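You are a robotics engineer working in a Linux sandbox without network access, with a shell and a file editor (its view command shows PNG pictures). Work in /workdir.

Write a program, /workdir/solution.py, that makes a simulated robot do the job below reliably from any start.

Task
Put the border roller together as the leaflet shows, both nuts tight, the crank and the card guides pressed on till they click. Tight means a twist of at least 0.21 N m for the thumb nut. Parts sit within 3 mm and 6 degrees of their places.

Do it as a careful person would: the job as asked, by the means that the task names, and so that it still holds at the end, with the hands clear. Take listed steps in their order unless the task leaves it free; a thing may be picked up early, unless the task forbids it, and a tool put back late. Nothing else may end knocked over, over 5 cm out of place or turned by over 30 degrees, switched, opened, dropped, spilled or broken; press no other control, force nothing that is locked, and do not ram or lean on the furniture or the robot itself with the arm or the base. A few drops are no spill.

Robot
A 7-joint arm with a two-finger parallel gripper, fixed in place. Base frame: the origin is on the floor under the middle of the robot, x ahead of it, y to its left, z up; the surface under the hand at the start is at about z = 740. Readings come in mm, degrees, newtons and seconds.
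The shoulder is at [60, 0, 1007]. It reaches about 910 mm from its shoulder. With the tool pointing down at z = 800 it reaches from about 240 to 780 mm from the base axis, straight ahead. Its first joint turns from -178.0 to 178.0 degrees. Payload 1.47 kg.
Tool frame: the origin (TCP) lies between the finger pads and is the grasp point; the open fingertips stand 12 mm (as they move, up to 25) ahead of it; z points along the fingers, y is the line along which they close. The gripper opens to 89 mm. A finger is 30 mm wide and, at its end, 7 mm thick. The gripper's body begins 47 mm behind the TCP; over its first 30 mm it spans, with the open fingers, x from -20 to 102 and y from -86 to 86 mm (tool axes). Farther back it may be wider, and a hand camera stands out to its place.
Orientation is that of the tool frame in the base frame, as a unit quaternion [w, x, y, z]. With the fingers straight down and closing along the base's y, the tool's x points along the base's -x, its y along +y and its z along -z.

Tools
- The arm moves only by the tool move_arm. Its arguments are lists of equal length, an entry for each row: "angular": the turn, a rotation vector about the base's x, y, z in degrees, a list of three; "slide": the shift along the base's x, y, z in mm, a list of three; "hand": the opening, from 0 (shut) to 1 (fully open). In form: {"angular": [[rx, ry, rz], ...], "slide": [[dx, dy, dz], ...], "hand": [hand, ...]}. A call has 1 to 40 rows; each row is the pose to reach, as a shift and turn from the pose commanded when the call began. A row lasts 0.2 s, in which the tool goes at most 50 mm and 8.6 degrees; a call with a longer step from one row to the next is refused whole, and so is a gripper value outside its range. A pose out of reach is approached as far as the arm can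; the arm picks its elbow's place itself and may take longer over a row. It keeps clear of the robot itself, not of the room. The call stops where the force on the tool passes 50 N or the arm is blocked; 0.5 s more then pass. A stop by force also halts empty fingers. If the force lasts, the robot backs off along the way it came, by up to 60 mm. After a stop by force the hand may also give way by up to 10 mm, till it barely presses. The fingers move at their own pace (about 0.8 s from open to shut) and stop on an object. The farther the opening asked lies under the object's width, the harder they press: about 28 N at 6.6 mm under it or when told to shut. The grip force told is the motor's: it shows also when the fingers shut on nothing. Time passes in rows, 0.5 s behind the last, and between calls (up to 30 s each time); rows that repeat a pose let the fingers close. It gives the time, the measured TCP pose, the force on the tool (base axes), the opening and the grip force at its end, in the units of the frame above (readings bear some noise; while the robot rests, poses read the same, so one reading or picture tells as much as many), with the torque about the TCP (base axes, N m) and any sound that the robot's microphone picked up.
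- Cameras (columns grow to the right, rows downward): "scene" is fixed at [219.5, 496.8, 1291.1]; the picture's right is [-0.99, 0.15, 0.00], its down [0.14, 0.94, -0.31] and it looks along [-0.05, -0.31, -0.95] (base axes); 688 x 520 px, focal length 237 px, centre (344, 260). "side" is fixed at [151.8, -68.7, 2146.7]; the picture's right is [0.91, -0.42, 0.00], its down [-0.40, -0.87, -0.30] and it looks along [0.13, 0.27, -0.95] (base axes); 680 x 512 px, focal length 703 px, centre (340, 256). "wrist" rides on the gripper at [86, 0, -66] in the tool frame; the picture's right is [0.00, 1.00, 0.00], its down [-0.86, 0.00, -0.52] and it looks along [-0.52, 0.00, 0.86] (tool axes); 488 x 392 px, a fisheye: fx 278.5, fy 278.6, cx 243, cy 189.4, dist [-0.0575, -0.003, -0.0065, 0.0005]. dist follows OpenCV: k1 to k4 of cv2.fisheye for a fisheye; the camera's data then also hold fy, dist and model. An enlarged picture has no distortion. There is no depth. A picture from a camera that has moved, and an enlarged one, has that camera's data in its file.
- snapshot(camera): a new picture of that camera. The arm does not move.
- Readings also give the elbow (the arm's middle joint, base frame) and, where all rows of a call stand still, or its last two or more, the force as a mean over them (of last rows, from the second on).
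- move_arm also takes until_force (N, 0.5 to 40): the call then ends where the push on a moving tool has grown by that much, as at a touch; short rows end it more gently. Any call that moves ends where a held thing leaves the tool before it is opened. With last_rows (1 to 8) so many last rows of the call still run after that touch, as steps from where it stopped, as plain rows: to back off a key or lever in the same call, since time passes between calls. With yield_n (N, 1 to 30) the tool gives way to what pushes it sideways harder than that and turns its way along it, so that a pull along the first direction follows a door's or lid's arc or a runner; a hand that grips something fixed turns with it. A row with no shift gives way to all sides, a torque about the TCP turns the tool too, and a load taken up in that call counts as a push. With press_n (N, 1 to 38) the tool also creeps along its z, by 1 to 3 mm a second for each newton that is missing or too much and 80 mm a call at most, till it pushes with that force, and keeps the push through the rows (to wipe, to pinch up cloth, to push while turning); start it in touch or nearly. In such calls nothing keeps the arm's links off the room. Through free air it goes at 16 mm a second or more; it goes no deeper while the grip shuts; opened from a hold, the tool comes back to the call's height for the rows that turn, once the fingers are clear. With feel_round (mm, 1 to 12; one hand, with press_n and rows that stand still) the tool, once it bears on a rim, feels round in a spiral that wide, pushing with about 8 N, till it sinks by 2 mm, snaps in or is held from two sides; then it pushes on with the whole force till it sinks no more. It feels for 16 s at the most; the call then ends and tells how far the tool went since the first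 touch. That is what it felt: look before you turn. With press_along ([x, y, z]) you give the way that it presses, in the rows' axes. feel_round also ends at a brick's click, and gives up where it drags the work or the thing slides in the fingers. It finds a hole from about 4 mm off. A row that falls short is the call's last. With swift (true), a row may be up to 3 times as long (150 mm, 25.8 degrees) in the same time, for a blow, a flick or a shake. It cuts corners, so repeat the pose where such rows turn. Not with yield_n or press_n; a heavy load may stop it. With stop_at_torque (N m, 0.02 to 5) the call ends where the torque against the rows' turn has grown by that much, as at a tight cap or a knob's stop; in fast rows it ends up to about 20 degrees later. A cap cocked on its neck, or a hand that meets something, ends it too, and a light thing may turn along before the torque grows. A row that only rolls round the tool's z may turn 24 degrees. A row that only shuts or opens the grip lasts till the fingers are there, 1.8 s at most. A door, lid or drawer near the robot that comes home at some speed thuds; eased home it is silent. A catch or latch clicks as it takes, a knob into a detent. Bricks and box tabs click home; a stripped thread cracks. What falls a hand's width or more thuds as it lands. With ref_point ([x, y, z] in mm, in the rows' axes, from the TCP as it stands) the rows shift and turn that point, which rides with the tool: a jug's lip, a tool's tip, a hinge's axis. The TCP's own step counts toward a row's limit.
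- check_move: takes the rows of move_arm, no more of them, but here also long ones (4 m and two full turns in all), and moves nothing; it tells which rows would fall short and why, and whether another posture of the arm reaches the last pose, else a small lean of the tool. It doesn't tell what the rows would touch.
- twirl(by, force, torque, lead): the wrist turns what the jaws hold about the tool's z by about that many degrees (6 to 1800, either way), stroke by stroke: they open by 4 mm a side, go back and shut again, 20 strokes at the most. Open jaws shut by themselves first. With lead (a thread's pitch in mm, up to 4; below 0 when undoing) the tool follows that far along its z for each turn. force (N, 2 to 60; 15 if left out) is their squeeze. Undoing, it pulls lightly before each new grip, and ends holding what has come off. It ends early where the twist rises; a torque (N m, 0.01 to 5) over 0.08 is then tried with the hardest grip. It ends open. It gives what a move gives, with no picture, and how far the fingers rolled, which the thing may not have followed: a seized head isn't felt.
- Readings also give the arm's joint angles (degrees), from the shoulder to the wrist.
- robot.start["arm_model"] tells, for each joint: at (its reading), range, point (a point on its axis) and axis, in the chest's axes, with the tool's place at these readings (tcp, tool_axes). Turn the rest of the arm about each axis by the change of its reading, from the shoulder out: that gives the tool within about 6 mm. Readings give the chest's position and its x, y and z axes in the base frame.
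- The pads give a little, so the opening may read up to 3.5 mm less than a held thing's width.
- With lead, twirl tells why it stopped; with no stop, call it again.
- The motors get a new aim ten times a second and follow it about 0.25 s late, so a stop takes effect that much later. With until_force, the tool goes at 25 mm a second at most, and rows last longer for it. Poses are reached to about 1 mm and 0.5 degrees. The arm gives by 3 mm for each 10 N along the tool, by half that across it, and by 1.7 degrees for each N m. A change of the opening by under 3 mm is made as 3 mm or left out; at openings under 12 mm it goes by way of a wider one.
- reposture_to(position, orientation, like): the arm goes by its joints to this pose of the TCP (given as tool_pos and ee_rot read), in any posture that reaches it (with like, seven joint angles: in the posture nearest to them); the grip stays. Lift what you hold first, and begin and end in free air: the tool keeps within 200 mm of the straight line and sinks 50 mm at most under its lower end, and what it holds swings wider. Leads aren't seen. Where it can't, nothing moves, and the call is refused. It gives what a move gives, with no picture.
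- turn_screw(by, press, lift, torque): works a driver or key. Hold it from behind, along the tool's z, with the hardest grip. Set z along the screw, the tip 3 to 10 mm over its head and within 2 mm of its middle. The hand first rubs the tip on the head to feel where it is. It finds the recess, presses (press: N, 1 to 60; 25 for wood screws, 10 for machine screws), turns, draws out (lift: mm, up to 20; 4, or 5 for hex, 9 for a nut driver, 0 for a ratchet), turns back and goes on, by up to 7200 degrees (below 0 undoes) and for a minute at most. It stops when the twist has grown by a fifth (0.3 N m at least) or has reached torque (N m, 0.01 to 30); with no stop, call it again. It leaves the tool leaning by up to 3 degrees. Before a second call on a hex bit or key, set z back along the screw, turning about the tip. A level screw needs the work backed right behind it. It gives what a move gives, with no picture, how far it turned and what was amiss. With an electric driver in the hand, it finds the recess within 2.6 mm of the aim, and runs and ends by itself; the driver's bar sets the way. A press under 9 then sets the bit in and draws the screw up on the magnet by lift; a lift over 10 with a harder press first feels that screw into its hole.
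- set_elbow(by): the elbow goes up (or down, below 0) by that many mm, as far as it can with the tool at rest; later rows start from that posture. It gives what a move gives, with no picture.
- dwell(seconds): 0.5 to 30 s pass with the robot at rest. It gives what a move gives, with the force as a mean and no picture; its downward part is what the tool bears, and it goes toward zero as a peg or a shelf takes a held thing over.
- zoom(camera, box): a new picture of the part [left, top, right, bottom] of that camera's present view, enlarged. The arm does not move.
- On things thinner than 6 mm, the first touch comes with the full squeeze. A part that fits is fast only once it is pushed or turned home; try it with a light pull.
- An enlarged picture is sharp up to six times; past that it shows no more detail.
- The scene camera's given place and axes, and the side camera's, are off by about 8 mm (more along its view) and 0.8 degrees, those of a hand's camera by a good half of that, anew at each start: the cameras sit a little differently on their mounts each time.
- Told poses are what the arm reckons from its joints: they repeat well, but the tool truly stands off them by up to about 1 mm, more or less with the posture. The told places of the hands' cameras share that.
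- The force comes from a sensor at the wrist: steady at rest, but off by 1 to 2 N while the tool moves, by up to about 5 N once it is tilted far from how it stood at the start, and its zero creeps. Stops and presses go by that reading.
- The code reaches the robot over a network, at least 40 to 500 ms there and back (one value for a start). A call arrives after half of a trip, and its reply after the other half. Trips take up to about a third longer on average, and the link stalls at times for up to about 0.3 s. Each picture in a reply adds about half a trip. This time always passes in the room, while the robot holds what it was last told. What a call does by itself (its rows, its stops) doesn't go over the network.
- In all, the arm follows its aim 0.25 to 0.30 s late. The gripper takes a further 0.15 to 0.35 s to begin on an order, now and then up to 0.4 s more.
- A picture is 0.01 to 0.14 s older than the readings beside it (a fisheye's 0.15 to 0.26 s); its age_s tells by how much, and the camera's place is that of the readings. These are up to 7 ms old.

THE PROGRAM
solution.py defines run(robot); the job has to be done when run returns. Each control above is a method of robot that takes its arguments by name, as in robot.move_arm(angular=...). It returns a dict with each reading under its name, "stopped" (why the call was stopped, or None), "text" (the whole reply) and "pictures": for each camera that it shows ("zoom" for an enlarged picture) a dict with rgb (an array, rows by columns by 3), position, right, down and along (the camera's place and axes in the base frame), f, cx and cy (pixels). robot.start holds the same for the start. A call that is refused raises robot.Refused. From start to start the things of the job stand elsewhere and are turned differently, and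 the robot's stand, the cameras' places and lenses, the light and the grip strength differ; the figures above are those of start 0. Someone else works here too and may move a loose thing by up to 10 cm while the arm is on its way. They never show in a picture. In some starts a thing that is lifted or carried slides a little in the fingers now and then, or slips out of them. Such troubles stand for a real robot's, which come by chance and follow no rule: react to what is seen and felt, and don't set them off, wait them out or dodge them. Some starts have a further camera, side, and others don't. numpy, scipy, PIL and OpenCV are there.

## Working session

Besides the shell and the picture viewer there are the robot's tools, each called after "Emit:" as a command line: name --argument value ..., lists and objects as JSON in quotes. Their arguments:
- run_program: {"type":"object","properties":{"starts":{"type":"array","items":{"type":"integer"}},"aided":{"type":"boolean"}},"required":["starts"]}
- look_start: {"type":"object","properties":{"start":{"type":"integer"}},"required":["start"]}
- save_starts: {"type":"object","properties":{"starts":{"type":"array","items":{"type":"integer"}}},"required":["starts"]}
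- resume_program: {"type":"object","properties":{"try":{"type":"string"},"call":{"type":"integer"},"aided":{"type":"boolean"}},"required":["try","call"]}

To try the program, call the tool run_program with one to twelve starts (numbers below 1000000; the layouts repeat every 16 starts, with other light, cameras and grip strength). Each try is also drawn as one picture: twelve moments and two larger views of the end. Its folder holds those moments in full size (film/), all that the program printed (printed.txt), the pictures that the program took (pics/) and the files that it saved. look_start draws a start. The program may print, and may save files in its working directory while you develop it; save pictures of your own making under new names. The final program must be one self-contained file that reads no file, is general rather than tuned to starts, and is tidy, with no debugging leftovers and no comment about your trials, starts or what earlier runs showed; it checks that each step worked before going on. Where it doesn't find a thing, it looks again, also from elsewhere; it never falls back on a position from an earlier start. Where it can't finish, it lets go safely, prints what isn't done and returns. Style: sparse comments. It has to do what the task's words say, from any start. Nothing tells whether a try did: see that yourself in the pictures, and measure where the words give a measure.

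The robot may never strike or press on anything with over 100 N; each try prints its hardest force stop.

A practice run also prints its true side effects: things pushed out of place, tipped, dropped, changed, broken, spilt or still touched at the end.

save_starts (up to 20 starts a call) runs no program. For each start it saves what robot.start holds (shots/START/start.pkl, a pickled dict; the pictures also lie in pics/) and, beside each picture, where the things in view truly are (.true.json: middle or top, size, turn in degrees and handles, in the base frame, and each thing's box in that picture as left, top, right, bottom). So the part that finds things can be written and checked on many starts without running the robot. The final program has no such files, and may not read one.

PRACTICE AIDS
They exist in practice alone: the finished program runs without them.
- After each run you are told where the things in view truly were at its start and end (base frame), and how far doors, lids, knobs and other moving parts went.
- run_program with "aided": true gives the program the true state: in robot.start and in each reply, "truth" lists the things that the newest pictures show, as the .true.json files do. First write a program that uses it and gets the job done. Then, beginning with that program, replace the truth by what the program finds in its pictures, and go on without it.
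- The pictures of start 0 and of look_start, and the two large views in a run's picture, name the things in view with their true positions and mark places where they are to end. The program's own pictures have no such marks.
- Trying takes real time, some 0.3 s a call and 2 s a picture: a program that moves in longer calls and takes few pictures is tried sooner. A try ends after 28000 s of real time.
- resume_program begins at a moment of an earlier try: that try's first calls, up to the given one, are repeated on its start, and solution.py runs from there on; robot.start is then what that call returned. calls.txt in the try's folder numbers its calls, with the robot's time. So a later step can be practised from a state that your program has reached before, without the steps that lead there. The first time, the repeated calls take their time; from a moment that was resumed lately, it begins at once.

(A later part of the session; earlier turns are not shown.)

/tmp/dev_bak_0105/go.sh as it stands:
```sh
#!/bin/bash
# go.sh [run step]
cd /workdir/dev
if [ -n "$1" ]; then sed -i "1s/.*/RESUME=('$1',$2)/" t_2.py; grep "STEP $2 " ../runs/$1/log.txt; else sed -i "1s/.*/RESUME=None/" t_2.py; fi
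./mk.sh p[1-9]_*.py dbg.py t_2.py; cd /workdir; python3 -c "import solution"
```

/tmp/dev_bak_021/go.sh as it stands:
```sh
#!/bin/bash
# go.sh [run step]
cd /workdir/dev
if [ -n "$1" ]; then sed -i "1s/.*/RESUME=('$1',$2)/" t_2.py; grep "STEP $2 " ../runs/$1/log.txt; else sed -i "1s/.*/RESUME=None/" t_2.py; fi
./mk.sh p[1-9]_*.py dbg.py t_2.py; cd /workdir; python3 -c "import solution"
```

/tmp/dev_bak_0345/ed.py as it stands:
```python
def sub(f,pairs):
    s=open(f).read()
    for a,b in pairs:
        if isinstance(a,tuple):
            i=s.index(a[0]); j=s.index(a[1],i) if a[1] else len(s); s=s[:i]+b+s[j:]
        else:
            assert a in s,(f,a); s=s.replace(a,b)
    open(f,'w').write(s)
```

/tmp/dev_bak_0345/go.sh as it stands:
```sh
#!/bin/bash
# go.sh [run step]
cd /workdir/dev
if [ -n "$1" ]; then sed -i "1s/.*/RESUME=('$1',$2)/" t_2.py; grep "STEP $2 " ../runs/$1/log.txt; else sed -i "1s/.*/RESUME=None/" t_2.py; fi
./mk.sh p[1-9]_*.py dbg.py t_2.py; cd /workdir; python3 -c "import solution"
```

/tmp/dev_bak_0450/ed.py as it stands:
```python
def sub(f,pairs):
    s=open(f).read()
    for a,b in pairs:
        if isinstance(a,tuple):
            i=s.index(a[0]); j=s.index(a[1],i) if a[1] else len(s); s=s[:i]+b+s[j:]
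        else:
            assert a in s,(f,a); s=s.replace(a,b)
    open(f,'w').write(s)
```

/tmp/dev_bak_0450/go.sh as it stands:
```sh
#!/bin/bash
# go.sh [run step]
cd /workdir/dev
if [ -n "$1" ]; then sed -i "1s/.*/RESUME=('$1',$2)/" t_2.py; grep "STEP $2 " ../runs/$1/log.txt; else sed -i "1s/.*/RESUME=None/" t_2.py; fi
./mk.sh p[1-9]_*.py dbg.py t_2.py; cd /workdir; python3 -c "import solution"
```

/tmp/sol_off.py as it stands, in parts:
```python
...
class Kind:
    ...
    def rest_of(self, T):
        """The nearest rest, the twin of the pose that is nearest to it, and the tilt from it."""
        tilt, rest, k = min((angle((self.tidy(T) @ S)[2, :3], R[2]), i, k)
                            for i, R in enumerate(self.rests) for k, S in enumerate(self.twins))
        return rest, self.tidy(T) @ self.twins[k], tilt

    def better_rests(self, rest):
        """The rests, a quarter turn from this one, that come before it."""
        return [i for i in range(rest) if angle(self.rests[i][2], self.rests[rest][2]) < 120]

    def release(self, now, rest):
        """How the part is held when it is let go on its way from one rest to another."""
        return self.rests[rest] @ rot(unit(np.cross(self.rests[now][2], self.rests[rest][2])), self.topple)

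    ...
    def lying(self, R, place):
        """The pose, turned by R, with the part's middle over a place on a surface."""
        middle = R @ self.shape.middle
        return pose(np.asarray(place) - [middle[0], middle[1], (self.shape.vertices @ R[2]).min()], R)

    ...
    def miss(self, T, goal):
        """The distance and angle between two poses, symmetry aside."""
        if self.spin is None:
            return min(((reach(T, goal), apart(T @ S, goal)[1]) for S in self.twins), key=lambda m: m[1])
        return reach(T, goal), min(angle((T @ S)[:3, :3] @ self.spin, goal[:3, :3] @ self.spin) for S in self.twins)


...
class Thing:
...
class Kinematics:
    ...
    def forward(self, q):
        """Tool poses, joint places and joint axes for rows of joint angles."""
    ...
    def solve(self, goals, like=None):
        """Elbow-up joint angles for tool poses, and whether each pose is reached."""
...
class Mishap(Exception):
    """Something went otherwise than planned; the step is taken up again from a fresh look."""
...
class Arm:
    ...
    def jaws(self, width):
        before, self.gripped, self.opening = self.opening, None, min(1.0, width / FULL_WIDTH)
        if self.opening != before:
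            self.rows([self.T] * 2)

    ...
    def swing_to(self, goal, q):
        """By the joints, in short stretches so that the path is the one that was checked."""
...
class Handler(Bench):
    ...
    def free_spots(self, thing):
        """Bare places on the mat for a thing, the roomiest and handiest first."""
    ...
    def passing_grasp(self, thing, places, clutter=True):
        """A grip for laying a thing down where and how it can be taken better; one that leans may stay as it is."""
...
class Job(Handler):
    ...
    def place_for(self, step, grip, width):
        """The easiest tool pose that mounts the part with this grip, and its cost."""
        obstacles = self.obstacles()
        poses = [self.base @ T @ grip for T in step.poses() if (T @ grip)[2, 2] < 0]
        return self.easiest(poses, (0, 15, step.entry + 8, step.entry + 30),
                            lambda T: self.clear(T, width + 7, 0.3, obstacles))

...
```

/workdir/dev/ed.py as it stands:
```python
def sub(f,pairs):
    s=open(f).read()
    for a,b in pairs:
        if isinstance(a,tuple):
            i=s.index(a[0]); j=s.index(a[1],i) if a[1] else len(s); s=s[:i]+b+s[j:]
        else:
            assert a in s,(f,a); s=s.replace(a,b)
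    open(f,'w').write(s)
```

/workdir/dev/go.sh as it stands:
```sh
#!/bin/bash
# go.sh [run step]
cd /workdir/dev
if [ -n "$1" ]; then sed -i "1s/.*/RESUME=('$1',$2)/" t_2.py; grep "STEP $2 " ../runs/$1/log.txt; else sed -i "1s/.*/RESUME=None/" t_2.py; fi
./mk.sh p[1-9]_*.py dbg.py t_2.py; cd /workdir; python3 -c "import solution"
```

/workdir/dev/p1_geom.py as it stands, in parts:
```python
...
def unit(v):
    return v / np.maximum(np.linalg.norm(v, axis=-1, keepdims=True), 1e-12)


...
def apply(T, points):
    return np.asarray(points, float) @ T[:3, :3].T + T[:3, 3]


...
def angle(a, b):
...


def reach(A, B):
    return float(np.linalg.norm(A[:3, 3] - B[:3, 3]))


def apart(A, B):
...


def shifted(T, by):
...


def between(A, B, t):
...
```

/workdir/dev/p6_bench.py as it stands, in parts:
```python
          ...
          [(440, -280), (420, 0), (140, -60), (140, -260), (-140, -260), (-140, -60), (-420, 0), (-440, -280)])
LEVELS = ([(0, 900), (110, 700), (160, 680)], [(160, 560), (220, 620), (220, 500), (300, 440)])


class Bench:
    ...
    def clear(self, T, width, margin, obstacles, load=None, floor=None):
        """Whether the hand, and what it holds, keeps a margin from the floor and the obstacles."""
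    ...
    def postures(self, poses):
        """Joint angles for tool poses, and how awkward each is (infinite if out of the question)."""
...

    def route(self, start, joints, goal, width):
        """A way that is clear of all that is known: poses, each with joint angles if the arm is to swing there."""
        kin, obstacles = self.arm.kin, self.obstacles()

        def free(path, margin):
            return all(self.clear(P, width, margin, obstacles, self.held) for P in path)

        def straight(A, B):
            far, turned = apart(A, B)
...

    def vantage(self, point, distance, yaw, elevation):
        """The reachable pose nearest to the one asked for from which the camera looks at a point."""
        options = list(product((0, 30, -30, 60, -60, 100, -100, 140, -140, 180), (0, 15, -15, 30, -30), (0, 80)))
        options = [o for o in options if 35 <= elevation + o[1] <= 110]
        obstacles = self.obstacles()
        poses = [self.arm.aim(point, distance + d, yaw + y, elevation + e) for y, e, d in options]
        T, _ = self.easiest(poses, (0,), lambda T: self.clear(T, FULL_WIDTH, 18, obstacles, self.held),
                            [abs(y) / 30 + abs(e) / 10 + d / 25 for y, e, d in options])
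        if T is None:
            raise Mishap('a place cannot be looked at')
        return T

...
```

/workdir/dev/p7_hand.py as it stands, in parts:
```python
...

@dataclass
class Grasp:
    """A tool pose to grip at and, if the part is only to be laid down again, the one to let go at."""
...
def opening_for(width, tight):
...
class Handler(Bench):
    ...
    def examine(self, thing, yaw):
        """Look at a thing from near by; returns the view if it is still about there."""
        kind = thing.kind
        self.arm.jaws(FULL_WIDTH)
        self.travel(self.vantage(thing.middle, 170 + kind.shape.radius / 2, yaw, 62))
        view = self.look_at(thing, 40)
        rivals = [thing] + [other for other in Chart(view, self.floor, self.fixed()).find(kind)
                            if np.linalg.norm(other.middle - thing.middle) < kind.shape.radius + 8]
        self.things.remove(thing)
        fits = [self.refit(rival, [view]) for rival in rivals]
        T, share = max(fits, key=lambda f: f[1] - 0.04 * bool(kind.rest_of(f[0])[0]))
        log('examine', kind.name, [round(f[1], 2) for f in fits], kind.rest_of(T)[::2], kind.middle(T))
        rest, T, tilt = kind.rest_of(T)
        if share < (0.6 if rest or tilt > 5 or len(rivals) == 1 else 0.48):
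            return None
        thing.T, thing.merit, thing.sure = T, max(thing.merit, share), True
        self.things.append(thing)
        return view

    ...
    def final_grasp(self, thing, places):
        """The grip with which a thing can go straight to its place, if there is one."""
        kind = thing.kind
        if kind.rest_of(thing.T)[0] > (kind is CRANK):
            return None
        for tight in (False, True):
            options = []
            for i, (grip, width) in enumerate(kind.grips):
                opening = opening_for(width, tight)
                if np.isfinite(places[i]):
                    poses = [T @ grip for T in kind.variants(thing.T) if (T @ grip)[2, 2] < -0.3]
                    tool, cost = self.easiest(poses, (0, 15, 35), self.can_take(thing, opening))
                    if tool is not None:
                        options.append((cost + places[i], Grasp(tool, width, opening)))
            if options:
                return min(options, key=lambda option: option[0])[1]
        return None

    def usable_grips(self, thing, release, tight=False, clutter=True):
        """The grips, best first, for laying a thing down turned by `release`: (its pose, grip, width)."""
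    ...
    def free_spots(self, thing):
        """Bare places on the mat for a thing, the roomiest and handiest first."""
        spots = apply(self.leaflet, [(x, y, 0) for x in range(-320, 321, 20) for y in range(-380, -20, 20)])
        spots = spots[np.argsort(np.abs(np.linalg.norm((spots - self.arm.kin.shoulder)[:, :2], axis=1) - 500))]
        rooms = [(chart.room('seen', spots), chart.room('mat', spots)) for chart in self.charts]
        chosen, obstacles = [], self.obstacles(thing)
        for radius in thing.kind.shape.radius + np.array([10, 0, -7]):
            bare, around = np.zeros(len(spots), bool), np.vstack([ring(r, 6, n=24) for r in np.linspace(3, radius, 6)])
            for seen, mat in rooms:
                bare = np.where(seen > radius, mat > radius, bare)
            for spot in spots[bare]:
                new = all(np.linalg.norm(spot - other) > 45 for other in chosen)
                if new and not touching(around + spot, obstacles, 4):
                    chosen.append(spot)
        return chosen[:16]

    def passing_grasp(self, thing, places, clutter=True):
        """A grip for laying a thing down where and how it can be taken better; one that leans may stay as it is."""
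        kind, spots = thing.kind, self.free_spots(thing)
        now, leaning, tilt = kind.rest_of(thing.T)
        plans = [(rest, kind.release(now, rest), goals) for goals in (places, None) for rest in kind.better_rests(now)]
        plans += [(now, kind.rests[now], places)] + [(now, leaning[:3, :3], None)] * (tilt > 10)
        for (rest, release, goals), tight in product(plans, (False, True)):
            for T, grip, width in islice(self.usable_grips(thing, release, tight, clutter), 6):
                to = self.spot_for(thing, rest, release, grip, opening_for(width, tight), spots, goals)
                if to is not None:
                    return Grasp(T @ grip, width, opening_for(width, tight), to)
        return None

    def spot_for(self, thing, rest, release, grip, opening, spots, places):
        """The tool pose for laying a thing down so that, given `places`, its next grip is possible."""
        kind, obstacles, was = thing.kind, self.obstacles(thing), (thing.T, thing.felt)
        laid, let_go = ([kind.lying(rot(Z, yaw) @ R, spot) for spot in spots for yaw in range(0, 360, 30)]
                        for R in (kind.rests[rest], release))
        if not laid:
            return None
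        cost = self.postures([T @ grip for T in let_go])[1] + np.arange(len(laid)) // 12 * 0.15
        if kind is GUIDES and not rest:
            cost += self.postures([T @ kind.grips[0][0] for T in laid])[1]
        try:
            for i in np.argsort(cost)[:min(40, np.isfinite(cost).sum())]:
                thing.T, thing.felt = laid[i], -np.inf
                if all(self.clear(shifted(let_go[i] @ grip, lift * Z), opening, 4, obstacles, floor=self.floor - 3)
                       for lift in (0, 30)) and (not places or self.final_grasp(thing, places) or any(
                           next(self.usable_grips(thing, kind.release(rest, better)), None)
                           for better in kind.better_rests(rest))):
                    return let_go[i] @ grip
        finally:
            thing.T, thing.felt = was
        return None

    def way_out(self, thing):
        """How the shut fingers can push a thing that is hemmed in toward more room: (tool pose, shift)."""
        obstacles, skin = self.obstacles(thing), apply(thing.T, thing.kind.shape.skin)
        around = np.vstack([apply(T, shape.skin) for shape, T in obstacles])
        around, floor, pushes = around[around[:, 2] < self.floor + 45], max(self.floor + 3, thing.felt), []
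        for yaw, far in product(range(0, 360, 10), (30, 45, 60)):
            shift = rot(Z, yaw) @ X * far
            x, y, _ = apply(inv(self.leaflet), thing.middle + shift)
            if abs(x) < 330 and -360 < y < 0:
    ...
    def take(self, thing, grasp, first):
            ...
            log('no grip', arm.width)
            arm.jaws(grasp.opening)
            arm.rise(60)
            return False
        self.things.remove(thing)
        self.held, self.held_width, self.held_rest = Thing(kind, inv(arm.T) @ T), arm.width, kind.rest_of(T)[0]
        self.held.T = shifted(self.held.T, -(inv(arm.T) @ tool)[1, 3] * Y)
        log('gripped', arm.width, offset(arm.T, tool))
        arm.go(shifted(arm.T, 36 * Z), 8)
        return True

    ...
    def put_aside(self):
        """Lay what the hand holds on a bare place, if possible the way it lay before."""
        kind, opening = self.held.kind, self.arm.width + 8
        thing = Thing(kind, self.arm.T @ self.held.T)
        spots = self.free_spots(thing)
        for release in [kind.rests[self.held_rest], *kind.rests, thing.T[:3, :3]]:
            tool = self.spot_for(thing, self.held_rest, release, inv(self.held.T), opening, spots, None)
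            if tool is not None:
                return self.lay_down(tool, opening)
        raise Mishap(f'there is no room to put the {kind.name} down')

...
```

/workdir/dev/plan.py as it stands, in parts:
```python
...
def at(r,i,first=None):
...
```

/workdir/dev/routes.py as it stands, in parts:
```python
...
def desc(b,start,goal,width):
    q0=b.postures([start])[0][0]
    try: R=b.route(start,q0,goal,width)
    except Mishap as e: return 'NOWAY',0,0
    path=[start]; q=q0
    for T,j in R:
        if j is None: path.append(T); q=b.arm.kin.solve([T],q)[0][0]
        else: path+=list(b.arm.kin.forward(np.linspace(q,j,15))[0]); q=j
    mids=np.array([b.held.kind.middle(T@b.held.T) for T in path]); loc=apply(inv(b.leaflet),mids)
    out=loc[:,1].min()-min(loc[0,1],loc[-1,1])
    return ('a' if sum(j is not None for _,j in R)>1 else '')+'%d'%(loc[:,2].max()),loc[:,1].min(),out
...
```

```bash
cd /workdir/dev && cat > /tmp/e5.py <<'EOF'
from ed import sub
sub('p6_bench.py', [
(("    def route(self, start", "    def vantage("), '''    def exposure(self, points):
        """How far points lie out in the strip along the front edge, where a thing that falls may leave the bench."""
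        return np.maximum(0, -SAFE_DEPTH - apply(inv(self.leaflet), points)[..., 1])

    def route(self, start, joints, goal, width, load, obstacles):
        """A free way, if there is one: poses, each with joint angles where the arm is to swing there."""
        kin = self.arm.kin

        def free(path, margin):
            return all(self.clear(P, width, margin, obstacles, load) for P in path)

        def straight(A, B):
            far, turned = apart(A, B)
            n = int(max(far / 12, turned / 4)) + 1
            return free([between(A, B, i / n) for i in range(1, n)], 2)

        def swing_path(qa, qb):
            n = int(np.abs((qb - qa) * [3, 3, 2, 2, 1, 1, 1]).max() / 8) + 2
            return kin.forward(np.linspace(qa, qb, n))[0]

        def out(T):
            return np.linalg.norm((T[:3, 3] - kin.shoulder)[:2])

        def via(T, height, nearest, farthest):
            outward = unit((T[:3, 3] - kin.shoulder) * [1, 1, 0]) * (np.clip(out(T), nearest, farthest) - out(T))
            return shifted(T, outward + Z * max(0, height - T[2, 3]))

        def ways():
            for levels, arched in product(LEVELS, (False, True)):
                for height, radius in levels:
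                    A, B = (via(T, self.floor + height, 300, radius) if height else T for T in (start, goal))
                    ((qa,), (reached,)), ((qb,), (cost,)) = kin.solve([A], joints), self.postures([B])
                    stops, reached = [(B, qb)], reached or not height
                    if arched and reached:
                        M = via(kin.forward([(qa + qb) / 2])[0][0], max(A[2, 3], B[2, 3]) + 15, (out(A) + out(B)) / 2, 900)
                        (qm,), (reached,) = kin.solve([M], (qa + qb) / 2)
                        stops.insert(0, (M, qm))
                    if reached and np.isfinite(cost) and straight(start, A) and straight(B, goal):
                        path = np.vstack([swing_path(*pair) for pair in pairwise([qa] + [q for _, q in stops])])
                        if free(path, 15):
                            yield [(A, None)] * (reach(A, start) > 1) + stops + [(goal, None)], path

        (q,), (cost,) = self.postures([goal])
        if not np.isfinite(cost):
            return None
        if np.abs(q - joints).max() < 25 and straight(start, goal):
            return [(goal, None)]
        first = None
        for way, path in ways():
            if load is None:
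                return way
            exposure = self.exposure((np.array([start, goal, *path]) @ load.T)[:, :3, 3])
            if exposure.max() < exposure[:2].max() + 20:
                return way
            first = first or way
        return first

    def travel(self, goal, opening=None):
        arm = self.arm
        if opening is not None:
            arm.jaws(opening)
        way = self.route(arm.T, arm.joints, goal, arm.width, self.held, self.obstacles())
        if way is None:
            raise Mishap('there is no free way')
        for T, joints in way:
            if joints is None:
                arm.go(T)
            else:
                arm.swing_to(T, joints)

'''),
("""LEVELS = ([(0, 900), (110, 700), (160, 680)], [(160, 560), (220, 620), (220, 500), (300, 440)])
""", """LEVELS = ([(0, 900), (110, 700), (160, 680), (182, 660)], [(160, 560), (220, 620), (220, 500), (300, 440)])
SAFE_DEPTH = 250
"""),
])
sub('p7_hand.py', [
("""        spots = spots[np.argsort(np.abs(np.linalg.norm((spots - self.arm.kin.shoulder)[:, :2], axis=1) - 500))]
""", """        out = np.linalg.norm((spots - self.arm.kin.shoulder)[:, :2], axis=1)
        spots = spots[np.argsort(np.abs(out - 500) + 2 * self.exposure(spots))]
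"""),
("to = self.spot_for(thing, rest, release, grip, opening_for(width, tight), spots, goals)\n                if to is not None:\n                    return Grasp(T @ grip, width, opening_for(width, tight), to)",
 "opening = opening_for(width, tight)\n                to = self.spot_for(thing, rest, release, shifted(T, LIFT * Z) @ grip, grip, opening, spots, goals)\n                if to is not None:\n                    return Grasp(T @ grip, width, opening, to)"),
(("    def spot_for(", "    def way_out"), '''    def spot_for(self, thing, rest, release, start, grip, opening, spots, places):
        """The tool pose for laying a thing down so that, given `places`, its next grip is possible."""
        kind, obstacles, was = thing.kind, self.obstacles(thing), (thing.T, thing.felt)
        laid, let_go = ([kind.lying(rot(Z, yaw) @ R, spot) for spot in spots for yaw in range(0, 360, 30)]
                        for R in (kind.rests[rest], release))
        if not laid:
            return None
        tools, load, joints = np.array(let_go) @ grip, Thing(kind, inv(grip)), self.postures([start])[0][0]
        cost = self.postures(tools)[1] + np.repeat(0.15 * np.arange(len(spots)) + self.exposure(spots) / 20, 12)
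        if kind is GUIDES and not rest:
            cost += self.postures([T @ kind.grips[0][0] for T in laid])[1]

        def roomy(tool):
            return all(self.clear(shifted(tool, lift * Z), opening, 4, obstacles, floor=self.floor - 3) for lift in (0, 30))

        def leads_on():
            return not places or self.final_grasp(thing, places) or any(
                next(self.usable_grips(thing, kind.release(rest, better)), None) for better in kind.better_rests(rest))

        try:
            for i in np.argsort(cost)[:min(40, np.isfinite(cost).sum())]:
                thing.T, thing.felt = laid[i], -np.inf
                if roomy(tools[i]) and leads_on() and self.route(
                        start, joints, shifted(tools[i], 45 * Z), opening - 7, load, obstacles):
                    return tools[i]
        finally:
            thing.T, thing.felt = was
        return None

'''),
("tool = self.spot_for(thing, self.held_rest, release, inv(self.held.T), opening, spots, None)", "tool = self.spot_for(thing, self.held_rest, release, self.arm.T, inv(self.held.T), opening, spots, None)"),
("arm.go(shifted(arm.T, 36 * Z), 8)", "arm.go(shifted(arm.T, LIFT * Z), 8)"),
("@dataclass\nclass Grasp:", "LIFT = 36\n\n\n@dataclass\nclass Grasp:"),
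("""        if share < (0.6 if rest or tilt > 5 or len(rivals) == 1 else 0.48):
""", """        usual = not rest and tilt <= 5 and len(rivals) > 1
        expected = thing.merit >= 1 and (np.array(kind.miss(T, thing.T)) < (5, 8)).all()
        if share < (0.48 if usual or expected else 0.6):
"""),
])
sub('routes.py', [
("""    try: R=b.route(start,q0,goal,width)
    except Mishap as e: return 'NOWAY',0,0
""", """    R=b.route(start,q0,goal,width,b.held,b.obstacles())
    if R is None: return 'NOWAY',0,0
"""),
])
EOF
PYTHONPATH=. python3 /tmp/e5.py; time OMP_NUM_THREADS=1 python3 routes.py n $(cd ../runs; ls -d 034_* 036_* 033_start12[789] | head -16)
```

```text
start127: be=142@-200,147@-200,154 be=160 pl=145 fe=152 ex=102@-140,a81@-139,133 ca=51@-240,141 ca=95@-240,141 be=93@-240,153 be=154 do=149 pr=144 pr=141 to=148 th=142@-240,136 th=143 cr=88@-180,149
start128: be=170 be=156 pl=142 fe=147 ex=133 ca=90@-219,141 ca=52@-219,163 be=160 be=153 do=144 pr=140 pr=139 to=162 th=138@-179,142 th=137 cr=122
start129: be=153 be=154 pl=141 fe=133 ex=133 ca=51@-199,141 ca=94@-199,163 be=160 be=155 do=143 pr=140 pr=152 to=150 th=137 th=138 cr=122
start124: be=173 be=153 pl=143 fe=133 ex=147 ca=144@-140,123 ca=98@-140,123 be=164 be=153 do=145 pr=164 pr=154 to=142 th=140 th=156 cr=178
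start126: be=164@-59,57@-100,153 be=162 pl=144 fe=151 ex=134 ca=X ca=102@-220,141 be=154 do=142 pr=150 pr=151 to=154 th=138 th=99@-140,136 cr=122
start132: be=142@-60,167@-179,125 be=155 pl=142 fe=84@-99,154 ex=133 ca=123 ca=52@-240,163 be=153 be=156 do=145 pr=49@-240,139 pr=139 to=146 th=88@-240,136 th=60@-239,93@-239,136 cr=91@-119,145
start133: be=153 be=154 pl=142 fe=150 ex=133 ca=51@-200,141 ca=52@-200,163 be=162 be=53@-160,97@-220,153 do=145 pr=139 pr=148 to=141 th=141 th=137 cr=122
start134: be=151@-100,206@-40,174 be=153 pl=145 fe=147 ex=133 ca=90@-80,123 ca=51@-59,141 be=154 be=160 do=126 pr=167 pr=145 to=146 th=176 th=136 cr=122
start135: be=162 be=154 pl=148 fe=147 ex=133 ca=141 ca=51@-140,141 be=154 be=157 do=127 pr=178 pr=139 to=148 th=162 th=139 cr=122
start136: be=a76@-200,146@-200,153 be=161 pl=143 fe=133 ex=136 ca=123 ca=51@-200,163 be=165 be=142@-200,169@-200,154 do=147 pr=139 pr=147 to=142 th=54@-200,136 th=137 cr=94@-200,147
start137: be=155 be=153@-200,153 pl=142 fe=133 ex=133 ca=94@-160,163 ca=145@-180,163 be=159 be=154 do=144 pr=146 pr=141 to=141 th=151 th=136 cr=122
start138: be=142@-220,145@-240,53@-240,53@-240,53@-240,53@-239,L be=96@-240,154 pl=142 fe=148 ex=133 ca=140@-240,141 ca=52@-239,141 be=158 be=153 do=143 pr=145 pr=89@-239,140 to=51@-239,140 th=61@-240,136 th=137 cr=122
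start139: be=154 be=154 pl=144 fe=148 ex=153 ca=51@-160,123 ca=51@-160,141 be=155 be=158 do=147 pr=139 pr=89@-80,147 to=148 th=139 th=137 cr=169
start141: be=157 be=157 pl=144 fe=132@-180,148 ex=133 ca=141 ca=90@-80,141 be=158 be=90@-140,147@-120,155 do=148 pr=49@-139,142 pr=148 to=150 th=162 th=137 cr=122
start142: be=154 be=163 pl=144 fe=151 ex=134 ca=X ca=147@-100,163 be=153 be=156 do=142 pr=150 pr=151 to=154 th=138 th=X cr=122
start143: be=153 be=160 pl=145 fe=151 ex=101@-140,a81@-140,133 ca=144 ca=95@-240,141 be=57@-240,153 be=154 do=149 pr=144 pr=141 to=148 th=142@-240,136 th=143 cr=88@-180,149
real	3m20.994s
user	6m6.879s
sys	0m0.633s
```

```bash
cd /workdir/dev && cat > /tmp/r3.py <<'EOF'
import sys; sys.path.insert(0,'/workdir/dev')
from routes import *
b=at('034_start138',0)
th=max([t for t in b.things if t.kind is BLOCKS and t.sure],key=lambda t:t.merit); step=STEPS[0]; kind=BLOCKS
places=[b.place_for(step,*g)[1] for g in kind.grips]
for it in range(4):
    now=kind.rest_of(th.T)[0]
    print('rest',now,th.middle,apply(inv(b.leaflet),th.middle),th.T[2,:3],kind.better_rests(now))
    spots=b.free_spots(th)
    for rest in kind.better_rests(now):
        rel=kind.release(now,rest)
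        for T,grip,w in islice(b.usable_grips(th,rel),6):
            print('   ->',rest,w,'lean %.0f'%angle((T@grip)[:3,2],-Z),'then %.0f'%angle(rel@grip[:3,2],-Z),[b.spot_for(th,rest,rel,shifted(T,36*Z)@grip,grip,opening_for(w,False),spots,g) is not None for g in (places,None)])
    g=b.passing_grasp(th,places); th.T=g.to@inv(g.tool)@th.T
print(apply(inv(b.leaflet),spots)[:,:2].round().tolist())
EOF
OMP_NUM_THREADS=1 python3 /tmp/r3.py
```

```text
rest 3 [405.83 242.32 758.08] [  52.03 -311.07   12.56] [ 0.  0. -1.] [1, 2]
   -> 1 50 lean 30 then 60 [True, True]
   -> 2 16 lean 25 then 65 [True, True]
   -> 2 16 lean 25 then 65 [True, True]
   -> 2 16 lean 30 then 60 [True, True]
   -> 2 16 lean 30 then 60 [True, True]
   -> 2 16 lean 25 then 65 [True, True]
   -> 2 16 lean 25 then 65 [True, True]
rest 1 [211.35 572.28 753.62] [-320.  -220.     8.1] [-1.  0.  0.] [0]
   -> 0 50 lean 25 then 65 [False, False]
rest 1 [504.17 243.26 753.62] [ 120.  -240.     8.1] [-1.  0.  0.] [0]
   -> 0 50 lean 25 then 65 [False, False]
rest 1 [504.17 243.26 753.62] [ 120.  -240.     8.1] [-1.  0.  0.] [0]
   -> 0 50 lean 25 then 65 [False, False]
[[120.0, -240.0], [-220.0, -260.0], [-280.0, -260.0], [-320.0, -220.0], [240.0, -300.0], [180.0, -300.0], [-180.0, -120.0], [300.0, -300.0], [-180.0, -300.0], [120.0, -100.0], [-320.0, -160.0], [120.0, -300.0], [-280.0, -100.0], [-180.0, -60.0], [160.0, -60.0], [-20.0, -320.0]]
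```

```bash
cd /workdir/dev && cat > /tmp/e6.py <<'EOF'
from ed import sub
sub('p7_hand.py', [
("""        def roomy(tool):
            return all(self.clear(shifted(tool, lift * Z), opening, 4, obstacles, floor=self.floor - 3) for lift in (0, 30))
""", """        def roomy(i):
            return all(self.clear(shifted(tools[i], lift * Z), opening, 4, obstacles, floor=self.floor - 3)
                       for lift in (0, 30))
"""),
("""            for i in np.argsort(cost)[:min(40, np.isfinite(cost).sum())]:
                thing.T, thing.felt = laid[i], -np.inf
                if roomy(tools[i]) and leads_on() and self.route(
                        start, joints, shifted(tools[i], 45 * Z), opening - 7, load, obstacles):
""", """            for i in islice(filter(roomy, np.argsort(cost)[:np.isfinite(cost).sum()]), 30):
                thing.T, thing.felt = laid[i], -np.inf
                if leads_on() and self.route(start, joints, shifted(tools[i], 45 * Z), opening - 7, load, obstacles):
"""),
])
EOF
PYTHONPATH=. python3 /tmp/e6.py; time OMP_NUM_THREADS=1 python3 /tmp/r3.py
```

```text
rest 3 [405.83 242.32 758.08] [  52.03 -311.07   12.56] [ 0.  0. -1.] [1, 2]
   -> 1 50 lean 30 then 60 [True, True]
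   -> 2 16 lean 25 then 65 [True, True]
   -> 2 16 lean 25 then 65 [True, True]
   -> 2 16 lean 30 then 60 [True, True]
   -> 2 16 lean 30 then 60 [True, True]
   -> 2 16 lean 25 then 65 [True, True]
   -> 2 16 lean 25 then 65 [True, True]
rest 1 [211.35 572.28 753.62] [-320.  -220.     8.1] [-1.  0.  0.] [0]
   -> 0 50 lean 25 then 65 [True, True]
rest 0 [586.86  72.49 758.02] [ 300.  -300.    12.5] [-0.  0.  1.] []
rest 0 [504.17 243.26 758.02] [ 120.  -240.    12.5] [-0.  0.  1.] []
[[120.0, -240.0], [-220.0, -260.0], [-280.0, -260.0], [-320.0, -220.0], [240.0, -300.0], [180.0, -300.0], [-180.0, -120.0], [300.0, -300.0], [-180.0, -300.0], [120.0, -100.0], [-320.0, -160.0], [120.0, -300.0], [-280.0, -100.0], [-180.0, -60.0], [160.0, -60.0], [-20.0, -320.0]]
real	0m20.298s
user	0m19.314s
sys	0m0.203s
```

```bash
cd /workdir/dev && time OMP_NUM_THREADS=1 timeout 570 python3 routes.py r $(cd ../runs; ls -d 034_* 036_* 033_start12[789] | head -16) | sed -E 's/\(y[^)]*\)/!/g; s/a?[0-9]+(!?)@(-[0-9]+)/\2\1/g; s/([=,])a?[0-9]+( |$)/\1F\2/g'
```

```text
start127: be=-200,-199,F be=-200,F fe=-140,-140,F ex=-140,F ca=-220,-240,F ca=-219,-240,F be=-240,-240,F be=-240,F pr=-239,F pr=X th=-240,-240,F th=-240,F cr=-179,F
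start128: be=-200,F be=-59,F fe=-99,-99,-99,F ex=-100,-100,-100,F ca=-120,F ca=-119,-219,F be=-179,F be=-179,-179,F pr=-179,F pr=-179,F th=-179,-180,-180,F th=-180,-180,F cr=F
start129: be=-180,-220,F be=-160,-219,F fe=-199,-199,-199,F ex=-200,F ca=-199,-199,F ca=-200,-200,F be=-220,-180,F be=-179,F pr=-160,F pr=-159,F th=-200,-199,F th=-199,F cr=F
start124: be=-60,-300,F be=-140,-300,F fe=-140,-140,-40,F ex=-40,F ca=-160,F ca=-160,-140,F be=-59,F be=-80,-60,F pr=X pr=-140,F th=-140,F th=-140,-140,F cr=F
start126: be=-280,-280!,F be=-279,-280!,F fe=-40,-99,F ex=-40,-100,F ca=-160,F ca=-219,F be=-259,F pr=X pr=-139,F th=-120,-260,F th=-259,F cr=-119,F
start132: be=X be=-319,-239,F fe=-100,-99,-99,F ex=-99,-100,-99,F ca=-200,-239,F ca=-199,-239,F be=-240,-239,F be=-240,-239,F pr=-240,F pr=-240,F th=-239,F th=-240,-239,F cr=F
start133: be=-119,F be=-119,F fe=-200,-200,F ex=-199,-200,F ca=-220,F ca=-220,-200,F be=-159,-220,F be=-200,F pr=-200,F pr=-200,F th=-199,F th=-200,-199,F cr=F
start134: be=-100,-300,F be=-40,F fe=-80,-80,F ex=-80,-79,-80,F ca=-59,-59,F ca=-59,-60,F be=-100,-300,F be=-40,F pr=-99,F pr=-100,F th=-80,-40,F th=-60,-40,F cr=F
start135: be=-100,-100,F be=-140,-100,F fe=-120,-120,-60,F ex=-60,F ca=-140,F ca=-140,F be=-140,-100,F be=-139,-99,-100,F pr=-139,F pr=-140,F th=-140,-140,F th=-139,-140,F cr=F
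start136: be=-200,F be=-200,-200,F fe=-240,-80,F ex=-240,-80,F ca=-159,F ca=-160,F be=-200,-200,F be=-200,-200,F pr=-200,F pr=-200,F th=-200,-200,F th=-200,-200,F cr=F
start137: be=-140,-220,F be=-140,-220,F fe=-180,-180,F ex=-180,-179,-180,F ca=-180,-179,F ca=-179,F be=-220,F be=-219,-200,F pr=-220,F pr=-200,F th=-220,-240,F th=-219,-240,F cr=F
start138: be=-300,F be=-300,F fe=-239,-240,F ex=-240,F ca=-299,-240,F ca=-300!,F be=-259,F be=-220,F pr=-240,F pr=-240,F th=-259,-240,F th=-240,-240,F cr=F
start139: be=-100,F be=-100,-40,F fe=-60,-60,F ex=-60,-60,F ca=-260,F ca=-260,F be=-100,-260,F be=-160,F pr=-80,F pr=-80,F th=-160,F th=-160,-160,F cr=F
start141: be=-280,-120,F be=-140,-60,-139,F fe=-179,-59,F ex=-179,-179,-59,F ca=-100,-79,F ca=-99,-80,F be=-120,-120,F be=-120,-120,F pr=-139,F pr=-139,F th=-80,-79,F th=-79,F cr=F
start142: be=-60,F be=-100,-140,F fe=-80,-80,F ex=-80,F ca=-180,-100,F ca=-180,-100,F be=-140,-220,F be=-100,F pr=-140,F pr=-140,F th=-239,F th=-240,F cr=F
start143: be=-200,-200,F be=X fe=-200,-79,-140,F ex=-200,-80,-140,F ca=-220,F ca=-239,F be=-240,F be=-240,F pr=-200,F pr=-200,F th=-240,F th=-240,-240,-240,F cr=F
real	6m13.287s
user	11m22.441s
sys	0m0.668s
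```

```bash
cd /workdir/dev && python3 fin.py /tmp/fin_check.py && ./go.sh
```

```text
attrs never read set()
unused def run
undefined set()
unused global _
2211 lines; longest 123
```

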